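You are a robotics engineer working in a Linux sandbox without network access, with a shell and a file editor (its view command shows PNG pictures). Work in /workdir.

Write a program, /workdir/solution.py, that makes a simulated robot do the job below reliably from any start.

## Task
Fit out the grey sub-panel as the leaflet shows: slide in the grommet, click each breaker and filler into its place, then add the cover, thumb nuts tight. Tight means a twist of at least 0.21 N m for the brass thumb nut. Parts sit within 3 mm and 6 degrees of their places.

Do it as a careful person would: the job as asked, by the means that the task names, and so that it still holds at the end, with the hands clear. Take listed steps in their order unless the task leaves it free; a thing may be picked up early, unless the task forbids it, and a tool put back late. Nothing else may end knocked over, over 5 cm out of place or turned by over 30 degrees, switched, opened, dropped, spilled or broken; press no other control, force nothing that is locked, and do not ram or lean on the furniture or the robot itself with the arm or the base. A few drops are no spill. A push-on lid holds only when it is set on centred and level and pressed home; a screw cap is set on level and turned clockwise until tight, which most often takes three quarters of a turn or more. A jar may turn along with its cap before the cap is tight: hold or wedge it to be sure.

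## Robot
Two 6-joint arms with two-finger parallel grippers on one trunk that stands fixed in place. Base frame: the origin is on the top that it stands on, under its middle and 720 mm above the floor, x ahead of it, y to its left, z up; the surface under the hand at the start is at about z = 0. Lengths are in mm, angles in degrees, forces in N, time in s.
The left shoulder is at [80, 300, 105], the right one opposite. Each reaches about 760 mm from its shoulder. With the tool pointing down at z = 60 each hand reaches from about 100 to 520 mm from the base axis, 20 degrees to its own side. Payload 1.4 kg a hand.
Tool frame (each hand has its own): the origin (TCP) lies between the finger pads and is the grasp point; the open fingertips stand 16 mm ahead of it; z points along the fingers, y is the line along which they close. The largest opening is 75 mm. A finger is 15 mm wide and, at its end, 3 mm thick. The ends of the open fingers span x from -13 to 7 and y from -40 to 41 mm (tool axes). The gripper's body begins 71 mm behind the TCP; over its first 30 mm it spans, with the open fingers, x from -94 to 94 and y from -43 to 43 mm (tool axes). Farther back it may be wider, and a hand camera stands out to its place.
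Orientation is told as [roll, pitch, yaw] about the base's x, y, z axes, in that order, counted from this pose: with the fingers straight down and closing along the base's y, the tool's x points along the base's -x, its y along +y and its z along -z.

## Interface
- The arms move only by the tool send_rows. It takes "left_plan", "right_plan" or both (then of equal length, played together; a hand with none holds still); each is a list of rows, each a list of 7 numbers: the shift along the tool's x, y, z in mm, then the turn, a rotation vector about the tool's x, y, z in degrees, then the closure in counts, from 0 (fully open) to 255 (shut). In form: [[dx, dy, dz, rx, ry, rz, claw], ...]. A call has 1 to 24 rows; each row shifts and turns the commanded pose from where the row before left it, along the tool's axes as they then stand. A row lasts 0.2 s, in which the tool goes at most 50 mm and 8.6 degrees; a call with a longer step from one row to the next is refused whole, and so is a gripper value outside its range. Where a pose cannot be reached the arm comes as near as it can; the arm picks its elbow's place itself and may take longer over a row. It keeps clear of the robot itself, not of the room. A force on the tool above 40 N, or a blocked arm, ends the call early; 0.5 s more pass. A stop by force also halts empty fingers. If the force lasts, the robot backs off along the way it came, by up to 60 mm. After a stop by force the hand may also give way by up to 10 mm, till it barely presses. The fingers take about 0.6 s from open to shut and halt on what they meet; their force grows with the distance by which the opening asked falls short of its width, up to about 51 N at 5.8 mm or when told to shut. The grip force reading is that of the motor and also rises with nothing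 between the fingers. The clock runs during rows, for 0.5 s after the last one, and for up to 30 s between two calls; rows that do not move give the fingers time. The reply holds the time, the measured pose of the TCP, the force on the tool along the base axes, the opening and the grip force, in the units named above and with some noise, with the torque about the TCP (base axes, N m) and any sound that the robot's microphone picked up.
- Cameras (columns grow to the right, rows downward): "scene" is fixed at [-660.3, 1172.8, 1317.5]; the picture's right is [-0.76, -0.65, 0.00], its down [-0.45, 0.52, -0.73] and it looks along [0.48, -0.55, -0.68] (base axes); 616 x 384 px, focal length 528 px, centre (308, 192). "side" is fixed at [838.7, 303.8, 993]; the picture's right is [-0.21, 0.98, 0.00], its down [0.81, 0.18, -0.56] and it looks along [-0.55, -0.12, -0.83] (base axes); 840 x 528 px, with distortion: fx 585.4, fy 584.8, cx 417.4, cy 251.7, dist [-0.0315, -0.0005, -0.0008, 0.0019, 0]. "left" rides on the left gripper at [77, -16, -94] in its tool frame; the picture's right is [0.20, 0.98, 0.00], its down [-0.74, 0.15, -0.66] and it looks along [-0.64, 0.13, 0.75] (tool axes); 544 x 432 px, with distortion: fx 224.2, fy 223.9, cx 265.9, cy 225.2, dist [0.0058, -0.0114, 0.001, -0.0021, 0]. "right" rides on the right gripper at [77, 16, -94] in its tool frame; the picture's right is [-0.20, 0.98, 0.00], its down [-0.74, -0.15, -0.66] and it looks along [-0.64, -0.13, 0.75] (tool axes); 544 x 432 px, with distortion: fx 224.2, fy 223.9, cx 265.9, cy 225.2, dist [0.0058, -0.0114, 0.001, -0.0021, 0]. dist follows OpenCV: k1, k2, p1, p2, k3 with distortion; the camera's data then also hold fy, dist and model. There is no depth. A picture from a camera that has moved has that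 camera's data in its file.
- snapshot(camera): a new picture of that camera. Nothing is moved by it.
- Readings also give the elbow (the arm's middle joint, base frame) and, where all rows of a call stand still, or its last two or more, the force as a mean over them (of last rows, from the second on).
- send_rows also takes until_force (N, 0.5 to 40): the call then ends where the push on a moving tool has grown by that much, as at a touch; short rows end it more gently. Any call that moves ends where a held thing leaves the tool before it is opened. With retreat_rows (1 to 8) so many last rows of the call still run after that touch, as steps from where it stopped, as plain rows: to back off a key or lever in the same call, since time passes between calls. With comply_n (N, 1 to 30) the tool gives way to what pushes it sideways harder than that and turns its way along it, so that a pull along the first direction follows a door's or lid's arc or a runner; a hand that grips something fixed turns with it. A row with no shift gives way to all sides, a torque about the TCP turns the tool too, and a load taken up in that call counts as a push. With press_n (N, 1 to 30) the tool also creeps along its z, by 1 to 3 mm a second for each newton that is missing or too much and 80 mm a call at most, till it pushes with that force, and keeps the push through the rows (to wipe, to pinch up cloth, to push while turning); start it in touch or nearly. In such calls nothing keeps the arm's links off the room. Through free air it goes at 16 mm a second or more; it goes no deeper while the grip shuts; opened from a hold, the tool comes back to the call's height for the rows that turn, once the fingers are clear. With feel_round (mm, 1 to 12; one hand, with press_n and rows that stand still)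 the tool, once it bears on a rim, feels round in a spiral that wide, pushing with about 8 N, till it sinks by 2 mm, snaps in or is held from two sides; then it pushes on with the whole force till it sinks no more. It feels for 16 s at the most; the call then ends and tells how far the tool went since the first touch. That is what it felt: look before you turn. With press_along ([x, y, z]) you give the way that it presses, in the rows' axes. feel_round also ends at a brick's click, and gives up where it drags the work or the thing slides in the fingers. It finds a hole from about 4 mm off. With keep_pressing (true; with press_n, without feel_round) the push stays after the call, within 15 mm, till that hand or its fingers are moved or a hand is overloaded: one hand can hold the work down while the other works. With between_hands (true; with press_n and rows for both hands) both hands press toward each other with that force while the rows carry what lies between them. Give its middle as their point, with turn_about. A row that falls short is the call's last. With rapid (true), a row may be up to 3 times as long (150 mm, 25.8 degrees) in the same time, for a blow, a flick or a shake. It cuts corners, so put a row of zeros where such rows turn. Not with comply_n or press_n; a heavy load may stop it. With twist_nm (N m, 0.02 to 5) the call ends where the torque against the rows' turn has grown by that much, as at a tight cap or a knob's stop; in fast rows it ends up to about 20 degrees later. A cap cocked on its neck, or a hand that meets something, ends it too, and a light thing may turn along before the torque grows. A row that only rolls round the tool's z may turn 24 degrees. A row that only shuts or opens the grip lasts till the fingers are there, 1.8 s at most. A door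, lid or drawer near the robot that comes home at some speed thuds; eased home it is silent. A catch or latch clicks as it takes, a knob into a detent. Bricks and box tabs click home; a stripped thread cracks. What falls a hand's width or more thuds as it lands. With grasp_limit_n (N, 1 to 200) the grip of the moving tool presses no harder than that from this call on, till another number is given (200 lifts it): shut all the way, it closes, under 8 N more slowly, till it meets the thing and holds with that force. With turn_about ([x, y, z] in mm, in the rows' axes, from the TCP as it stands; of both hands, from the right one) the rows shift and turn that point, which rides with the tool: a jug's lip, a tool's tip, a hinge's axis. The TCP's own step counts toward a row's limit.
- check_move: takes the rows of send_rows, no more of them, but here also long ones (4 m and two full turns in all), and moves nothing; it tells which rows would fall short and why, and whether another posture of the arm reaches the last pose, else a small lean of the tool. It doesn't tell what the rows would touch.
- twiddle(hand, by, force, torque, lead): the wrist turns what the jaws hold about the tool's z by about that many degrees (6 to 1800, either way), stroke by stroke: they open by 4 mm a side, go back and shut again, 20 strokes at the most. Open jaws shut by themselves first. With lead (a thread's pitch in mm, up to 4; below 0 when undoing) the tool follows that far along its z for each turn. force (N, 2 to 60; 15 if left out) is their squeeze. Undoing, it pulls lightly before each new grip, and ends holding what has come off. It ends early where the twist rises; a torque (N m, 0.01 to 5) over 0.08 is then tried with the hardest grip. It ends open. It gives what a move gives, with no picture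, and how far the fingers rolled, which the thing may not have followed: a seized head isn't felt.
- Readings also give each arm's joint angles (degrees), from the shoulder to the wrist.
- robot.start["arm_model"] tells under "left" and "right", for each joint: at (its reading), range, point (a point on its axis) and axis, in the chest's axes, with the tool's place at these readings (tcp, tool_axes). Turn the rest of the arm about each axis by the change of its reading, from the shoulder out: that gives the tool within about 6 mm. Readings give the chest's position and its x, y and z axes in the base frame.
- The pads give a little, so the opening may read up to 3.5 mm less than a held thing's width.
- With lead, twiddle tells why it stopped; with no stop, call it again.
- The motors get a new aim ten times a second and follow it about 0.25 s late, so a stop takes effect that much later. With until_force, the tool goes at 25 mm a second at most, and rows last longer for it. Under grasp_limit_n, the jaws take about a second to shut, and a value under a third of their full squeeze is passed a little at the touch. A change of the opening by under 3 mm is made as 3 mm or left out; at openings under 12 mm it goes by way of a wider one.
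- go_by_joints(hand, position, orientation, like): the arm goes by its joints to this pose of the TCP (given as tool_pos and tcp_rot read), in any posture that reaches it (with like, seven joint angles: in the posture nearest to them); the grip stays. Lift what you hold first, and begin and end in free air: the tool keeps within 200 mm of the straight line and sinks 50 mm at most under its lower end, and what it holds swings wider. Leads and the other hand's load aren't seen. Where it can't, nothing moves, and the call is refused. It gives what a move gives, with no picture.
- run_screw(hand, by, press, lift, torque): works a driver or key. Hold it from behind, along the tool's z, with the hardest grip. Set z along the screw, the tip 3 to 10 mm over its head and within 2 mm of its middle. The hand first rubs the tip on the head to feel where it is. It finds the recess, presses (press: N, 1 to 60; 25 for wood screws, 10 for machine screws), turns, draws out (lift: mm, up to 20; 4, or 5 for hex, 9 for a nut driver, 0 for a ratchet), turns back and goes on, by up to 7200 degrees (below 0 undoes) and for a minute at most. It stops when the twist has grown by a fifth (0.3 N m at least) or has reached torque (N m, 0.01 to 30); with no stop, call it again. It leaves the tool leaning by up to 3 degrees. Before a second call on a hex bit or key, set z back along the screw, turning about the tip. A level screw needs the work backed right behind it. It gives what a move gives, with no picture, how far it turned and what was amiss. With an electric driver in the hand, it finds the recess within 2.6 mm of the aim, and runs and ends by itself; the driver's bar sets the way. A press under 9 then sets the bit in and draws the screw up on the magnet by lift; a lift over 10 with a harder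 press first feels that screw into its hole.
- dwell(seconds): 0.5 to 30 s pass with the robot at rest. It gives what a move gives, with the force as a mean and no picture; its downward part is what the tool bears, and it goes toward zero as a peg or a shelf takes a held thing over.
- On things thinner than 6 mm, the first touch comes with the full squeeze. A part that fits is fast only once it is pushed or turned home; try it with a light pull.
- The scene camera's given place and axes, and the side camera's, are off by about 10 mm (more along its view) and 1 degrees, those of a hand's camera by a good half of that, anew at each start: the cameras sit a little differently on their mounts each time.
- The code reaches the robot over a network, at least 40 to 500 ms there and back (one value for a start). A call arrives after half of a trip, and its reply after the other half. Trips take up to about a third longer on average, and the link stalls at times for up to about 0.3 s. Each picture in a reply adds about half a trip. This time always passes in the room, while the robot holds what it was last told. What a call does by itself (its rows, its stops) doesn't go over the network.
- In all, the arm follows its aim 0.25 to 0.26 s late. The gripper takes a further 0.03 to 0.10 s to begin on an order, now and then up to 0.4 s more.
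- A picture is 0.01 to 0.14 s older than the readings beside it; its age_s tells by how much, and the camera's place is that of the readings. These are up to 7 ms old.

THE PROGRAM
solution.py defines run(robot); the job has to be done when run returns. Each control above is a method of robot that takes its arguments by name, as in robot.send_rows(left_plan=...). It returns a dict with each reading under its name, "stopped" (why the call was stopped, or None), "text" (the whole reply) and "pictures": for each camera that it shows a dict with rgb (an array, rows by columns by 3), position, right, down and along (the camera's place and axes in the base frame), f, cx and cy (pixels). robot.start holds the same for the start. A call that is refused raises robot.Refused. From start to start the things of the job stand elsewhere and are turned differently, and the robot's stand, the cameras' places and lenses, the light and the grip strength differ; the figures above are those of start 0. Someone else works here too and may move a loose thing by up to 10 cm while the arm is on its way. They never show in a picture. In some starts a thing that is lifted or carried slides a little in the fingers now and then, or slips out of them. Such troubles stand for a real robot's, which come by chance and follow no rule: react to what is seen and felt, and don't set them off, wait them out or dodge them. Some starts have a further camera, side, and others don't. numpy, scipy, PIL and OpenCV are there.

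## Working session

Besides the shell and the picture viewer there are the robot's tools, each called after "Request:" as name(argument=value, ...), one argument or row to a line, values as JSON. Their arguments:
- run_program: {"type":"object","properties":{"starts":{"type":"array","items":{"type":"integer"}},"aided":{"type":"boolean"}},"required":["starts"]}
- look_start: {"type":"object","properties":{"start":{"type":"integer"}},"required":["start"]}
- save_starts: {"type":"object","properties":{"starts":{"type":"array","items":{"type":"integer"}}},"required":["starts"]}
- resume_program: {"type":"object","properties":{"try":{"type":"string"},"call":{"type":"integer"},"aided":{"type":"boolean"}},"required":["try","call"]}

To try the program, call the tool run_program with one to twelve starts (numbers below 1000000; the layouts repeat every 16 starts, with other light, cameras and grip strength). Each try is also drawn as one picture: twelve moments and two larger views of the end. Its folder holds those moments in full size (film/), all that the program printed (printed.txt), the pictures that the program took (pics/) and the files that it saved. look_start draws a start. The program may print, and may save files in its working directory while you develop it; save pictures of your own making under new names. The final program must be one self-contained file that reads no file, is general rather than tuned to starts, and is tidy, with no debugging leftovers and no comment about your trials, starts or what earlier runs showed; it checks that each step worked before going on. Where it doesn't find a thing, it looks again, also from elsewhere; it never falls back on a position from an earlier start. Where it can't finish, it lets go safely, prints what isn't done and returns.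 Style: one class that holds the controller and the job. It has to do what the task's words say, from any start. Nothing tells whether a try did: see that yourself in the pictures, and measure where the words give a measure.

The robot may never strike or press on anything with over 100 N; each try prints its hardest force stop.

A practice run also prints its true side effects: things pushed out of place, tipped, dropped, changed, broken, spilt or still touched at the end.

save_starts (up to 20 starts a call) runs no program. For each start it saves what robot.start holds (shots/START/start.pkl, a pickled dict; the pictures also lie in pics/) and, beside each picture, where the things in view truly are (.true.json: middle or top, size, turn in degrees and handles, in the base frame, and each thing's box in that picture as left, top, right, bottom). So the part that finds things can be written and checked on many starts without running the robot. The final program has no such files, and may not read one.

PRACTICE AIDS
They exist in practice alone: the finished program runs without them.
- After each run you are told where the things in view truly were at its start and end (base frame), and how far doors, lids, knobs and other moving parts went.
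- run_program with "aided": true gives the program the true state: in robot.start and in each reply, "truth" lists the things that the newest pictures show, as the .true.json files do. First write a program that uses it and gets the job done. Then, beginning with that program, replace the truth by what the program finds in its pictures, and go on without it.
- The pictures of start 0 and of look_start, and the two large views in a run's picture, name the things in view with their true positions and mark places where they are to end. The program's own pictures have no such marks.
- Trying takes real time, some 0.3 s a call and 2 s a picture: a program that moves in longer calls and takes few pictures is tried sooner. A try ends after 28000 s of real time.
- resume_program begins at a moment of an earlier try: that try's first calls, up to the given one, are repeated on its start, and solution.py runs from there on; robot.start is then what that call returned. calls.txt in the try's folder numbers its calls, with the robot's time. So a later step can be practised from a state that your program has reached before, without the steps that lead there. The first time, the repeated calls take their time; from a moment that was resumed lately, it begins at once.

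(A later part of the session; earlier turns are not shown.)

```bash
cd /workdir && cat src/h_survey.py src/i_handle.py
```

```text
    # Finding the things.

    def glance(self, arm):
        return self.view_of(arm, self.robot.snapshot(camera=arm.name)["pictures"][arm.name])

    def look(self, arm):
        """Take a picture and bring all that shows in it up to date."""
        view = self.glance(arm)
        view.panel_found = arm.panel_looks >= 2 and self.track(view, self.panel)
        if not view.panel_found and view.panel_found is not None and not arm.load:
            view.panel_found = self.seek_panel(view)
        arm.panel_looks += bool(view.panel_found)
        if arm.panel_looks >= 3:
            self.review(view)
        return view

    def review(self, view):
        """Measure the known things, drop those that are gone, and enter new ones."""
        for thing in sorted(self.things, key=lambda thing: norm(thing.pose[:3, 3] - view.camera[:3, 3])):
            if thing is not self.panel and self.track(view, thing) is False:
                if thing.sightings > 1:
                    self.doubt(thing)
                else:
                    thing.misses += 1
                if thing.misses > min(thing.sightings, 3) or self.colours_of(view, thing, thing.pose)[0] < 0.4:
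                    self.forget(thing)
        if self.missing():
            self.discover(view)

    def lookouts(self, arm):
        """Clear postures from which the camera looks at the table."""
        postures = self.random.uniform((-120, -25, -62, -32, -40, -104), (120, 60, 40, -11, 40, 104), (9000, 6))
        height = self.links(arm, postures)[:, 6, Z, 3]
        postures = postures[(height > 125) & (height < 230)]
        return postures[self.clearance(arm, postures, OPEN_WIDTH, self.obstacles(arm) + self.clutter()) > self.berth(arm) + 3]

    def in_sight(self, arm, joints, points, farthest, steepest):
        """Which of the points the camera has in view at each of the readings, near enough and from high enough."""
        cameras = self.links(arm, joints)[:, 6] @ self.mount(arm)
        local = carry(inverse(cameras), points)
        clear = cv2.erode(hand_mask(arm.lens, arm.side, OPEN_WIDTH, self.mount(arm)), np.ones((25, 25)))
        shows = (sample(clear, project(arm.lens, local)) > 0.5) & (local[..., Z] > 50)
        return shows & (norm(local) < farthest) & (cameras[:, None, Z, 3] - points[:, Z] > steepest * norm(local))

    def visit(self, arm, posture):
        """Look from a posture, if there is a way to it."""
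        try:
            self.travel(arm, posture, OPEN_WIDTH, blind=True)
        except RuntimeError:
            return None
        return self.look(arm)

    def find_panel(self):
        """Search the strip ahead of the robot with both cameras."""
        for arm in self.arms:
            self.look(arm)
        x, y = grid(np.arange(200, 401, 50.0), np.arange(-500, 501, 50.0))
        cells, wanted = np.c_[x, y, 0 * x + 15], np.ones(len(x))
        for arm in [arm for arm in self.arms for _ in range(3)] * 4:
            if self.panel:
                return
            postures = self.lookouts(arm)
            postures = postures[np.abs(postures[:, 0] + 25 * arm.side) < 45]
            seen = self.in_sight(arm, postures, cells, 430, 0.55)
            best = (seen @ wanted / (1 + np.abs(postures - arm.joints).max(1) / 100)).argmax()
            wanted[seen[best]] *= 0.3
            self.visit(arm, postures[best])
        if not self.panel:
            raise RuntimeError("the panel is not found")

    def calibrate(self, arm):
        """Learn an arm's errors by looking at the panel from very different postures."""
        self.engage(arm)
        x, y = grid(np.linspace(-100, 100, 5), np.linspace(-120, 120, 5))
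        visited = [arm.joints]
        while arm.panel_looks < 7 and len(visited) < 16:
            postures = self.lookouts(arm)
            share = self.in_sight(arm, postures, carry(self.panel.pose, np.c_[x, y, 0 * x + 20]), 470, 0.5).mean(1)
            postures = postures[share >= (0.7 if arm.panel_looks > 2 else 0.85) * share.max()]
            visited.append(postures[norm((postures[:, None] - visited) * (2, 2, 2, 3, 2, 0.7)).min(1).argmax()])
            self.visit(arm, visited[-1])
        if arm.panel_looks < 3:
            raise RuntimeError(f"the {arm.name} camera does not find the panel")

    def look_from_best(self, worth):
        """Look from the posture, of either arm, that is worth the most for the way to it; the arm, that posture and the view."""
        choices = []
        for arm in self.arms:
            postures = self.lookouts(arm)
            moves = np.abs(postures - arm.joints).max(1)
            merits = worth(arm, postures) * (moves > 15) / (200 + moves + 100 * (arm is not self.working))
            choices.append((merits.max(), arm, postures[merits.argmax()]))
        _, arm, posture = max(choices, key=lambda choice: choice[0])
        self.engage(arm)
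        return arm, posture, self.visit(arm, posture)

    def seek(self, kinds, near, looks):
        """Look round, first near a point, until none of these kinds is missing; the views taken."""
        x, y = grid(np.arange(-20, 601, 40.0), np.arange(-600, 661, 40.0) + self.panel.pose[Y, 3])
        cells = np.c_[x, y, 0 * x + 15]
        wanted = np.ones(len(cells)) if near is None else 0.01 + np.exp(-(norm(cells[:, :2] - near[:2]) / 130) ** 2)
        views = []
        for _ in range(looks):
            missing = set(kinds) & set(self.missing())
            if not missing:
                break
            unsure = [thing for thing in self.things if thing.kind in missing and (thing.misses or thing.sightings < 2)]
            spots = np.concatenate([cells] + [carry(thing.pose, thing.shape.landmarks) for thing in unsure])
            weights = np.r_[wanted, np.full(len(spots) - len(cells), wanted.sum() / 100)]
            arm, posture, view = self.look_from_best(lambda arm, postures: self.in_sight(arm, postures, spots, SIGHT, 0.55) @ weights)
            seen = self.in_sight(arm, posture[None], cells, SIGHT, 0.55)[0]
            wanted[seen] *= 0.7
            if view:
                eye = view.camera[:3, 3]
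                wanted[seen] *= np.where(cast(eye, cells[seen] - eye, gather(self.scenery(view)))[0] > 1, 0.3, 1)
                views.append(view)
        return views

    def inspect(self, point):
        """Views of what is at a point, from near by and from different sides."""
        views, eyes, around = [], [point], point + np.transpose(grid(*[(-25, 25)] * 3))

        def worth(arm, postures):
            cameras = (self.links(arm, postures)[:, 6] @ self.mount(arm))[:, :3, 3]
            apart = norm(cameras[:, None] - eyes).min(1).clip(None, 130)
            return self.in_sight(arm, postures, around, SIGHT, 0.7).mean(1) ** 4 * apart / norm(cameras - point) ** 2

        for _ in range(5):
            arm, posture, view = self.look_from_best(worth)
            eyes.append((self.links(arm, posture)[6] @ self.mount(arm))[:3, 3])
            views += [view] * bool(view)
        return views

    def seek_stray(self, kind, near, views):
        """Enter a lost thing that lies askew, or on another, if the views and some closer ones show it."""
        sure = [thing for thing in self.things if thing.sightings > 1 and not thing.misses]
        clues = list(find_clues(views, sure, self.surroundings()))
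        found = stray_pose(clues, kind, near, 300, sure, self.random)
        near = carry(found.pose, SHAPES[kind].middle[None])[0]
        views = self.inspect(near) if found.showing > 1 else []
        if kind not in self.missing() or not views:
            return
        found = stray_pose(list(find_clues(views, sure, self.surroundings())), kind, near, SHAPES[kind].radius + 30, sure, self.random)
        if found.edges > max(1, 0.27 * found.showing) and found.showing > 1.5 and abs(found.gap) < 6:
            outline = carry(found.pose, SHAPES[kind].footprint)
            self.things = [thing for thing in self.things if thing.sightings > 1 and not thing.misses
                           or thing.kind != kind and room_around(outline, 0, [thing]).min() > 0]
            thing = self.add(self.working, kind, found.pose, (1, 1, 2))
            thing.sightings, thing.stray = 2, True

    def search(self, needed):
        """Find what has got lost, near where it was; the kind that is needed now, anywhere."""
        for kind, point in self.losses[::-1]:
            views = self.seek([kind], point, 8)
            if views and kind in self.missing():
                self.seek_stray(kind, point, views)
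        self.seek([needed], None, 25)
        self.losses = [(kind, point) for kind, point in self.losses if kind in self.missing()]

    # Taking and leaving things.

    def check_load(self, arm):
        """Raise if what the hand held is gone."""
        if arm.load and arm.width < arm.load.width - 7:
            thing, arm.load = arm.load, None
            self.doubt(thing)
            raise RuntimeError(f"the {thing.kind} has slipped out of the fingers")

    def measure_load(self, view):
        """Measure how the held thing lies in the fingers. It is trusted to lie as it did unless it has clearly slid."""
        arm, thing = view.arm, view.arm.load
        tool = self.tool(arm)
        lever = np.eye(6)
        lever[:3, 3:] = np.radians(np.cross(np.eye(3), thing.grip[:3, 3])).T
        lever = np.kron(np.eye(2), tool[:3, :3]) @ lever
        firm, loose = (lever @ np.diag(np.square((slide, 0.4, slide, 0.4, swing, 0.4))) @ lever.T
                       for slide, swing in ((0.15, 0.1), (5, 8)))
        fit, edges = self.fit(view, thing, thing.pose, thing.pose, firm, 3), seen_edges(view, thing, thing.pose, [])
        if not fit:
            return False
        for start in (thing.pose, rough_align(view, edges, thing.pose, loose, (5, 3.5, 2.5, 2), self.random)):
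            slid = self.fit(view, thing, start, thing.pose, loose)
            if slid and slid.share > fit.share + 0.12:
                fit = slid
        if fit.share > 0.45:
            thing.pose, thing.grip = fit.pose, inverse(tool) @ fit.pose
        return fit.share > 0.45

    def take(self, move):
        """Grip a thing, after a last look at it, and lift it."""
        arm, thing, hold = move.arm, move.thing, move.hold
        thing.failures.append(move.choice)
        self.engage(arm)
        self.travel(arm, self.eased(arm, thing.pose @ hold.tool @ shift(z=-BACK_OFF))[0], hold.opening)
        self.look(arm)
        if thing.misses or not any(other is thing for other in self.things):
            raise RuntimeError(f"the {thing.kind} is not where it was")
        self.glide(arm, thing.pose @ hold.tool @ shift(z=-BACK_OFF + 8))
        if self.glide(arm, thing.pose @ hold.tool @ shift(z=-3), until_force=20)["stopped"]:
            self.doubt(thing)
            raise RuntimeError(f"the fingers have met something at the {thing.kind}")
        self.track(self.glance(arm), thing)
        if self.settle(arm, thing.pose @ hold.tool, 1.2, 3) > 5:
            raise RuntimeError(f"the fingers do not get to the {thing.kind}")
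        self.set_fingers(arm, 0)
        if not -5 < arm.width - hold.width < 2.5:
            self.doubt(thing)
            self.set_fingers(arm, hold.opening)
            raise RuntimeError(f"the fingers do not hold the {thing.kind} as they should")
        thing.width, thing.grip = arm.width, centred(inverse(self.tool(arm)) @ thing.pose, inverse(hold.tool))
        self.forget(thing)
        arm.load = thing
        self.glide(arm, shift(z=LIFT) @ self.tool(arm))

    def tool_for(self, arm, pose):
        """The tool's pose that brings its load to this one."""
        return pose @ inverse(arm.load.grip)

    def bring(self, arm, pose, lift):
        """Carry the load to a place above a pose, and look how it lies in the fingers there."""
        above = self.eased(arm, shift(z=lift) @ self.tool_for(arm, pose))[0]
        if np.isnan(above).any():
            raise RuntimeError(f"the {arm.name} arm cannot reach")
        self.travel(arm, above)
        self.measure_load(self.look(arm))

    def check_room(self, arm, pose):
        """Raise if the load has slid so that the hand can't leave it at this pose."""
        joints = self.joints_for(arm, self.tool_for(arm, pose)[None])
        if self.slack(arm, joints)[0] < -1 or self.clearance(arm, joints, arm.width + 6, self.obstacles(None))[0] < -2:
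            raise RuntimeError(f"the {arm.load.kind} lies badly in the fingers")

    def press(self, arm, force, count, steps=0):
        """Push straight down for some rows, which shift and turn by the steps along the base's axes."""
        self.move_by(arm, np.zeros((count, 6)) + steps, press_n=force, press_along=[*map(float, -self.tool(arm)[Z, :3])])

    def let_go(self, arm, opening):
        """Open the fingers and draw them back."""
        self.relax(arm)
        arm.load = None
        self.set_fingers(arm, opening)
        self.glide(arm, self.tool(arm) @ shift(z=-BACK_OFF))

    def set_down(self, move):
        """Leave the load on the table, and find it there again."""
        arm, kind = move.arm, move.arm.load.kind
        self.bring(arm, move.pose, LIFT)
        self.check_room(arm, shift(z=3) @ move.pose)
        if self.glide(arm, shift(z=8) @ self.tool_for(arm, move.pose), until_force=15)["stopped"]:
            self.look(arm)
            raise RuntimeError(f"the {kind} has met something on its way down")
        self.settle(arm, shift(z=4) @ self.tool_for(arm, move.pose), 2, 2)
        self.press(arm, 3, 4)
        x, y, _, _, _, yaw = twist_between(move.pose, arm.load.pose)
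        thing = self.add(arm, kind, nudge(move.pose, (x, y, 0, 0, 0, yaw)), (3, 3, 3))
        thing.sightings, thing.votes = 2, arm.load.votes
        self.let_go(arm, move.hold.opening)
        self.look(arm)

    def shove(self, move):
        """Push a thing along the table with the shut fingertips."""
        arm, thing, before = move.arm, move.thing, move.thing.pose[:3, 3]
        thing.failures = []
        self.engage(arm)
        self.travel(arm, self.joints_for(arm, move.start @ shift(z=-BACK_OFF)), 0)
        self.look(arm)
        if thing.misses:
            raise RuntimeError(f"the {thing.kind} is not where it was")
        correction = shift(*thing.pose[:3, 3] - before)
        self.glide(arm, correction @ move.start @ shift(z=-BACK_OFF + 8))
        if not self.glide(arm, correction @ move.start @ shift(z=-3), until_force=15)["stopped"]:
            self.settle(arm, correction @ move.start, 2, 2)
            self.glide(arm, correction @ move.end, until_force=15)
            thing.pose = shift(*(self.tool(arm) - move.end)[:2, 3]) @ move.pose
        self.doubt(thing)
        self.glide(arm, self.tool(arm) @ shift(z=-BACK_OFF))
```

```bash
cd /workdir && cat src/j_job.py src/z_run.py src/g_plan.py
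```

```text
    # The job.

    def goals(self, place):
        """The two poses in which a part fits its place."""
        return self.panel.pose @ place.pose @ turn(Z, np.array([0, 180]))

    def goal(self, place, thing):
        """The pose in its place that is nearest to the thing's."""
        poses = self.goals(place)
        if thing.kind == "nut":
            return nudge(poses[0], (0, 0, 0, 0, 0, twist_between(poses[0], thing.pose)[5]))
        return max(poses, key=lambda pose: pose[:3, X] @ thing.pose[:3, X])

    def height(self, arm, place):
        """How far the load is above its place."""
        return (arm.load.pose - self.goal(place, arm.load))[Z, 3]

    def rub(self, arm):
        """Rub the load round on its place, lightly; the soft arm makes little of the circle that it is sent."""
        circle = 6 * turn(Z, np.arange(0, 361, 30))[:, :3, X]
        steps = np.diff(circle, axis=0, prepend=0, append=0)
        self.press(arm, 3, len(steps), np.pad(steps, ((0, 0), (0, 3))))

    def push_home(self, arm, place):
        """Press the load into its place, and ease off. True if it is home: a breaker by its click, the rest by their height."""
        if place.kind in POLES:
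            for force, count in ((12, 5), (30, 8), (30, 14)):
                if not self.clicked:
                    upright = twist_between(arm.load.pose, self.goal(place, arm.load)) * (0, 0, 0, 1, 1, 0)
                    self.press(arm, force, count, upright / count)
            for _ in range(2):
                if not self.clicked and self.height(arm, place) < place.entered:
                    self.glide(arm, shift(z=-8) @ self.tool(arm), 0.1, until_force=8)
        elif place.kind != "nut" and self.height(arm, place) < place.entered:
            self.press(arm, 10, 5)
            for _ in range(3):
                if self.height(arm, place) > 2:
                    self.relax(arm)
                    self.press(arm, 10, 5)
        low = self.height(arm, place) < place.home
        self.press(arm, 2, 5)
        return self.clicked if place.kind in POLES else low

    def enter(self, arm, place, goal):
        """Bring the load over its place and let it down, each time at the likeliest spot not yet tried, till it is home."""
        aside = shift(*self.panel.pose[:3, Y] * place.aside)
        self.bring(arm, aside @ goal, place.lift)
        self.clicked = False
        spots = np.transpose(grid(np.arange(-4, 4.1, 0.5), np.arange(-4, 4.1, 0.5)))
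        odds, drift = np.exp(-norm(spots @ self.tool(arm)[:2, :2] / (2.5, 1.7)) ** 2), np.zeros(2)
        for _ in range(5 if place.kind in POLES else 12):
            self.check_room(arm, self.goal(place, arm.load))
            self.glide(arm, aside @ shift(z=place.level + 4) @ self.tool_for(arm, self.goal(place, arm.load)), until_force=15)
            self.measure_load(self.look(arm))
            aim, goal = spots[odds.argmax()] - drift, self.goal(place, arm.load)
            self.settle(arm, shift(*aim, place.level) @ self.tool_for(arm, goal), 1.0, 6)
            self.press(arm, 4, 3 + int(place.level / 3.5))
            landed = twist_between(goal, arm.load.pose)[:2]
            if self.height(arm, place) > place.entered:
                self.rub(arm)
            if self.push_home(arm, place):
                return
            odds *= 1 - 0.9 * np.exp(-(norm(spots - landed) / (1.3 if place.kind in POLES else 1)) ** 2)
            drift = (drift + np.clip(landed - aim, -1.5, 1.5)) / 2
            self.glide(arm, shift(z=place.level + 8 - self.height(arm, place)) @ self.tool(arm), until_force=25)
            self.measure_load(self.glance(arm))
        raise RuntimeError(f"the {place.kind} does not go in")

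    def stroke(self, arm, place, height):
        """Readings that turn the hand clockwise on a nut at this height, as far as the wrist allows."""
        tools = self.goals(place)[0] @ shift(z=height) @ turn(Z, np.arange(0, 360, 7.5)) @ GRASPS["nut"][0].tool
        joints = self.joints_for(arm, tools)
        joints = joints[self.slack(arm, joints) > 3]
        joints = joints[np.argsort(-joints[:, 5])]
        joints = joints[self.clearance(arm, joints, 42, self.obstacles(arm)) > 1]
        return max(np.split(joints, np.flatnonzero(np.diff(joints[:, 5]) < -12) + 1), key=len)

    def tighten(self, arm, friction):
        """Turn on in small steps for as long as the nut resists. True once it is tight."""
        most = 0
        for step in range(30):
            if self.slack(arm, arm.joints) < 3 or step > 8 and most < 0.1:
                break
            twist = self.send(arm, [(0, 0, 0, 0, 0, 3), np.zeros(6), np.zeros(6)])[arm.name + "_moment"][Z] - friction
            if min(twist, most + 0.12) > TIGHT:
                return True
            most = max(most, twist)
        return False

    def screw_down(self, arm, place):
        """Run the nut that the hand holds down its stud, stroke by stroke, and tighten it."""
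        height, arm.load, turned, frictions = self.height(arm, place), None, 0, [0.05]
        while turned < 2 * THREAD_TURN:
            way = self.stroke(arm, place, max(height - THREAD_PITCH * turned / 360, 0.5))
            if turned:
                self.set_fingers(arm, 42)
                self.follow(arm, list(way[way[:, 5] > arm.joints[5] + 2][::-1]), 1)
                self.settle(arm, self.links(arm, way[0])[6], 1.5, 2)
                self.set_fingers(arm, 0)
            if not 22 < arm.width < 30:
                raise RuntimeError("the nut is not on its stud")
            start, options = arm.joints[5], {"press_n": 3} if turned < 360 else {}
            reply = self.follow(arm, list(way[way[:, 5] < start - 2]), 1, twist_nm=0.2, **options)
            turned += max(start - arm.joints[5], 30)
            if not reply["stopped"]:
                frictions.append(reply[arm.name + "_moment"][Z])
            elif self.tighten(arm, max(np.median(frictions), 0)):
                return turned
        raise RuntimeError("the nut does not get tight")

    def fit_in(self, move, place):
        """Put the load into its place; from then on it is a part of the panel."""
        arm, thing = move.arm, move.arm.load
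        self.enter(arm, place, move.pose)
        pose = self.goal(place, thing)
        if place.kind == "nut":
            self.screw_down(arm, place)
        self.let_go(arm, move.hold.width + 10)
        self.check_place(arm, thing, pose)
        self.panel.shape = shape(self.panel.shape.boxes + placed(inverse(self.panel.pose) @ pose, thing.shape.boxes))
        self.done += 1

    def check_place(self, arm, thing, pose):
        """Raise unless a picture, or a second one from higher up, shows the thing in its place."""
        for again in (False, True):
            if again:
                self.glide(arm, shift(z=30) @ self.tool(arm))
            view = self.look(arm) if again else self.glance(arm)
            fit = self.fit(view, thing, pose, pose, np.diag(np.square([3, 3, 4, 3, 3, 3])))
            if fit and fit.share > 0.42 and self.colours_of(view, thing, pose)[0] > 0.6:
                miss = twist_between(pose, fit.pose)
                if norm(miss[:3]) < 3.5 and norm(miss[3:]) < 6:
                    return
        self.doubt(thing)
        raise RuntimeError(f"the {thing.kind} is not in its place")

    def make_room(self, place, things):
        """No part can be brought to the place as things stand: move one of them, or what crowds it or the place."""
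        holds, goals = [hold for hold in GRASPS[place.kind] if hold.fits], self.goals(place)
        costs = [self.station_costs(arm, things[0], goal, holds, place.lift, place.level) for arm in self.arms for goal in goals]
        centres = [thing.pose[:3, 3] for thing in things] if np.isfinite(costs).any() else [goals[0, :3, 3]]
        loose = [(norm(centres - thing.pose[:3, 3]).min() - thing.shape.radius, thing) for thing in self.things if thing.kind in GRASPS]
        for distance, thing in sorted(loose, key=lambda pair: pair[0] * self.random.uniform(0.7, 1.3)):
            if distance < 130:
                move = not any(thing is other for other in things) and self.plan(thing, None, spare=True)
                if move:
                    self.take(move)
                    return self.set_down(move)
                move = self.plan_shove(thing)
                if move:
                    return self.shove(move)
        raise RuntimeError(f"no way is found to bring a {place.kind} to its place")

    def astray(self):
        """The things that have fallen askew or into the panel."""
        return [thing for thing in self.things if thing.kind in GRASPS and thing.sightings > 1 and not thing.misses and (
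            thing.stray or (np.abs(carry(inverse(self.panel.pose) @ thing.pose, thing.shape.middle[None])[0, :2]) < (108, 125)).all())]

    def advance(self, place):
        """One move toward filling a place. What has gone astray is seen to first."""
        self.search(place.kind)
        astray = self.astray()[:1]
        things = astray or [thing for thing in self.things if thing.kind == place.kind and thing.sightings and not thing.misses]
        if not things:
            raise RuntimeError(f"no {place.kind} is found")
        tries = [(place, False), (place, True)] * (things[0].kind == place.kind) + [(None, True)] * len(astray)
        for aim, spare in tries:
            moves = [move for thing in things if len(thing.failures) < 4 and (move := self.plan(thing, aim, spare))]
            if moves:
                move = min(moves, key=lambda move: move.cost)
                self.take(move)
                return self.fit_in(move, place) if move.last else self.set_down(move)
        return self.make_room(place, things)

    def tidy_hand(self, arm):
        """After a trouble, get a hand into free air and its load onto the table."""
        self.withdraw(arm, blind=not arm.load)
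        if arm.load:
            self.measure_load(self.glance(arm))
            self.set_down(self.plan_set_down(arm))

    def fill(self, place):
        """Work on a place till it is filled, getting over the troubles on the way."""
        done, trouble = self.done, None
        for _ in range(16):
            try:
                if trouble:
                    self.tidy_hand(self.working)
                trouble = None
                self.advance(place)
            except self.troubles as error:
                trouble = error
            if self.done > done:
                return
        raise trouble or RuntimeError(f"the {place.kind} does not get to its place")

    def work(self):
        self.find_panel()
        for arm in self.arms:
            self.calibrate(arm)
        self.seek(INVENTORY, None, 40)
        for place in PLACES:
            self.fill(place)
        for arm in self.arms:
            self.park(arm)

    def give_up(self, trouble):
        """Tell what is left to do, leave what is held on the table and get the hands clear."""
        print(f"Stopped: {trouble}. Not done:", ", ".join([place.kind for place in PLACES[self.done:]] + ["parking the arms"]))
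        for arm in sorted(self.arms, key=lambda arm: arm is not self.working):
            for step in (self.tidy_hand, self.tidy_hand, self.park):
                try:
                    step(arm)
                except self.troubles as error:
                    print(f"The {arm.name} hand is not clear: {error}.")


def run(robot):
    fitter = PanelFitter(robot)
    try:
        fitter.work()
    except fitter.troubles as trouble:
        fitter.give_up(trouble)

    # Planning which hand takes a thing how, and where it is set down on the way.

    def station_costs(self, arm, thing, pose, holds, lift, level):
        """The cost of taking or leaving the thing at a pose by each of the grasps; inf where that can't be done.

        The thing comes or goes by a lift, of which the first part is level."""
        grips = np.array([hold.tool for hold in holds])
        tools, openings = pose @ grips, np.array([hold.opening for hold in holds])
        obstacles = self.obstacles(None, thing)
        exact = self.joints_for(arm, np.stack([tools, shift(z=level) @ tools]))
        eased, leans = self.eased(arm, np.stack([tools @ shift(z=-BACK_OFF), shift(z=lift) @ tools]))
        slack = self.slack(arm, exact).min(0)
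        good = (slack > 1) & np.isfinite(eased).all((0, 2)) & (leans[0] <= 16)
        costs = np.full(len(holds), np.inf)
        if good.any():
            touch, backed, lifted, openings = exact[0, good], eased[0, good], eased[1, good], openings[good]
            widths = np.array([hold.width for hold in holds])[good]
            empty = self.clearance(arm, np.r_[touch, (touch + backed) / 2, backed], np.tile(openings, 3), obstacles)
            shut = self.clearance(arm, np.r_[touch, lifted], np.tile(widths, 2), obstacles)
            room = np.r_[empty, shut].reshape(5, -1).min(0)
            tips = carry(tools[good], np.array([(-7, 0, 16), (6, 0, 16)]))[..., Z].min(1)
            crowding = np.where(room > tips - 1.5, 0.3, 1) * 8 / room.clip(0.1)
            load = carry(self.links(arm, lifted)[:, 6] @ inverse(grips[good]), thing.shape.hull)
            before = room_around(carry(pose, thing.shape.hull), 0, obstacles).min()
            free = room_around(load, 0, obstacles).min(1) > (2 if level else min(2, before - 2))
            costs[good] = np.where((room > 1.5) & free, crowding + 3 / slack[good] + leans[:, good].sum(0) / 15, np.inf)
        return costs

    def spots(self, thing, count, spare):
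        """Random poses in which the thing could be left on the open table; if need be, also in unusual ways or as it is."""
        tumbles = [tumble for tumble, usual in TUMBLES[thing.kind] if usual or spare] + [thing.pose] * spare
        rests = self.random.choice([resting(thing.kind, tumble) for tumble in tumbles], 4 * count)
        x, y, yaw = self.random.uniform((110, -450, 0), (480, 500, 360), (4 * count, 3)).T
        poses = shift(x, y + self.panel.pose[Y, 3]) @ turn(Z, yaw) @ rests
        obstacles, clear = self.obstacles(None, thing), []
        for part in np.array_split(poses, count // 50):
            outline = carry(part, thing.shape.footprint)
            outline[..., Z] = 2
            clear.append((room_around(outline, 0, obstacles).min(1) > 24) & (room_around(outline, 15, [self.panel]).min(1) > 30))
        return poses[np.concatenate(clear)][:count]

    def plan(self, thing, place, spare=False):
        """The first move of the cheapest chain that brings the thing to its place, or with none out of the way."""
        holds = GRASPS[thing.kind] + (spare_grasps(thing, self.random) if spare else [])
        poses = np.concatenate([[thing.pose, *self.goals(place)] if place else [thing.pose], self.spots(thing, 700, spare)])
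        middles, numbers = carry(poses, thing.shape.middle[None])[:, 0], np.arange(len(poses))
        is_goal = np.isin(numbers, (1, 2)) if place else norm(middles - middles[0]) > 150
        is_place = is_goal & bool(place)
        grips = np.array([hold.tool for hold in holds])
        costs = np.full((len(poses), len(self.arms), len(holds)), np.inf)
        possible = (poses[:, None, Z, :3] * grips[:, :3, Z]).sum(-1) < -0.65
        possible[is_place] &= [hold.fits for hold in holds]
        reach = np.where(is_place & (thing.kind == "nut"), 450, 670)
        for a, arm in enumerate(self.arms):
            p, h = np.nonzero(possible & (norm(middles[:, :2] - (60, arm.side * SHOULDER_Y)) < reach)[:, None])
            slack = self.slack(arm, self.joints_for(arm, poses[p] @ grips[h]))
            costs[p, a, h] = np.where(slack > 1, 1 + 3 / slack.clip(1), np.inf)
        extra = np.zeros_like(costs) + [hold.cost for hold in holds]
        extra[is_place] += [hold.tilt / 5 for hold in holds]
        extra[1:] += (norm(middles[1:] - middles[0]) + norm(middles[1:] - middles[1]) * bool(place))[:, None, None] / 400
        extra[1:] += 8 * askew(thing.kind, poses[1:])[:, None, None]
        for a, h in thing.failures:
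            extra[0, a, h:h + 1] += 4 if thing.failures.count((a, h)) < 2 else np.inf
        checked = np.zeros(len(poses), bool)
        for _ in range(120):
            total, steps = cheapest_chain((costs + extra).reshape(len(poses), -1), is_goal)
            if not np.isfinite(total):
                break
            unchecked = [p for p in [0] + [p for _, p in steps[::-1]] if not checked[p]]
            if not unchecked:
                (a, h), p = divmod(steps[0][0], len(holds)), steps[0][1]
                barred = [end for end in (0, p) if not self.allowed(self.arms[a], poses[end] @ grips[h])]
                if not barred:
                    return Record(thing=thing, arm=self.arms[a], hold=holds[h], choice=(a, h), pose=poses[p], last=is_place[p], cost=total)
                costs[barred, a, h] = np.inf
                continue
            p = unchecked[0]
            checked[p] = True
            for a, arm in enumerate(self.arms):
                left = np.flatnonzero(np.isfinite(costs[p, a]))
                if len(left):
                    heights = (place.lift, place.level) if is_place[p] else (LIFT, 0)
                    costs[p, a, left] = self.station_costs(arm, thing, poses[p], [holds[h] for h in left], *heights)
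        return None

    def plan_set_down(self, arm):
        """A spot at which the load can be left as it lies in the fingers."""
        thing = arm.load
        hold = Record(tool=inverse(thing.grip), width=thing.width, opening=min(thing.width + 16, OPEN_WIDTH))
        poses = self.spots(thing, 2000, True)
        tools = poses @ hold.tool
        good = (tools[:, Z, Z] < -0.5) & (self.slack(arm, self.joints_for(arm, tools)) > 4)
        ways = norm(tools[:, :3, 3] - self.tool(arm)[:3, 3]) + 300 * (1 - poses[:, Z, Z]) + 600 * askew(thing.kind, poses)
        for pose in poses[good][ways[good].argsort()[:80]]:
            cost = self.station_costs(arm, thing, shift(z=3) @ pose, [hold], LIFT, 0)[0]
            if np.isfinite(cost) and self.allowed(arm, pose @ hold.tool):
                return Record(arm=arm, hold=hold, pose=pose)
        raise RuntimeError(f"there is no spot to leave the {thing.kind}")

    def pushing_hand(self, arm, thing, way, length):
        """The clearest start and end of the shut hand for pushing a thing along a level way, and how clear they are."""
        obstacles, middle = self.obstacles(None, thing), carry(thing.pose, thing.shape.middle[None])[0]
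        back = middle - way * (200 - cast(middle - 200 * way, way[None], gather([thing]))[0][0])
        low, high = np.array([(-45, -45, -180, 7, 7), (45, 45, 180, 22, max(middle[Z], 10))])
        trials, best = self.random.uniform(low, high, (900, 5)), Record(room=-np.inf)
        for shrink in (0.08, 0.04, 0.02):
            roll, pitch, yaw, gap, height = trials.T
            starts = (shift(*(back[:2] - np.outer(gap, way[:2])).T, height) @ turn(X, roll) @ turn(Y, pitch) @ turn(Z, yaw)
                      @ DOWN @ shift(z=-16))
            ends = shift(*np.outer(way, length + gap - 5)) @ starts
            stations = [starts @ shift(z=-BACK_OFF), starts, (starts + ends) / 2, ends, ends @ shift(z=-BACK_OFF)]
            joints = self.joints_for(arm, np.stack(stations))
            good = np.flatnonzero(self.slack(arm, joints).min(0) > 2)[:100]
            if not len(good):
                break
            rooms = np.r_[self.clearance(arm, joints[:, good].reshape(-1, 6), 0, obstacles),
                          self.clearance(arm, joints[:2, good].reshape(-1, 6), 0, [thing])].reshape(7, -1).min(0)
            order = good[np.argsort(gap[good] / 10 + height[good] / 20 - rooms.clip(None, 6))[:6]]
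            best = Record(room=rooms[good == order[0]][0], arm=arm, start=starts[order[0]], end=ends[order[0]])
            nearby = self.random.choice(trials[order], 50) + self.random.normal(size=(50, 5)) * shrink * (high - low)
            trials = np.r_[trials[order], nearby.clip(low, high)]
        return best

    def plan_shove(self, thing):
        """A push with the shut fingertips that brings a thing to where it is easier to take."""
        obstacles, pushes, shoves = self.obstacles(None, thing), [], []
        holds = [hold for hold in GRASPS[thing.kind] if (thing.pose @ hold.tool)[Z, Z] < -0.65]
        before = room_around(carry(thing.pose, thing.shape.hull), 0, obstacles).min()
        for heading, length in zip(*grid(np.arange(0, 360, 15), (45, 75, 110))):
            way = (self.panel.pose @ turn(Z, heading))[:3, X]
            poses = shift(*np.outer(way, np.linspace(10, length, 6))) @ thing.pose
            room = room_around(carry(poses, thing.shape.hull), 0, obstacles).min()
            if room > min(2, before - 2) and poses[-1, X, 3] > 50:
                chances = sum(np.isfinite(self.station_costs(arm, thing, poses[-1], holds, LIFT, 0)).sum() for arm in self.arms)
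                merit = np.log(chances + 0.1) + min(room, 10) / 5 - length / 60 + self.random.random()
                pushes += [(merit, way, length, poses[-1])] * int(chances > 0)
        for merit, way, length, pose in sorted(pushes, key=lambda push: -push[0])[:24]:
            shove = max((self.pushing_hand(arm, thing, way, length) for arm in self.arms), key=lambda hand: hand.room)
            shove.thing, shove.pose = thing, pose
            if shove.room > 4:
                return shove
            shoves += [shove] * int(shove.room > 0)
        return max(shoves, key=lambda shove: shove.room, default=None)
```

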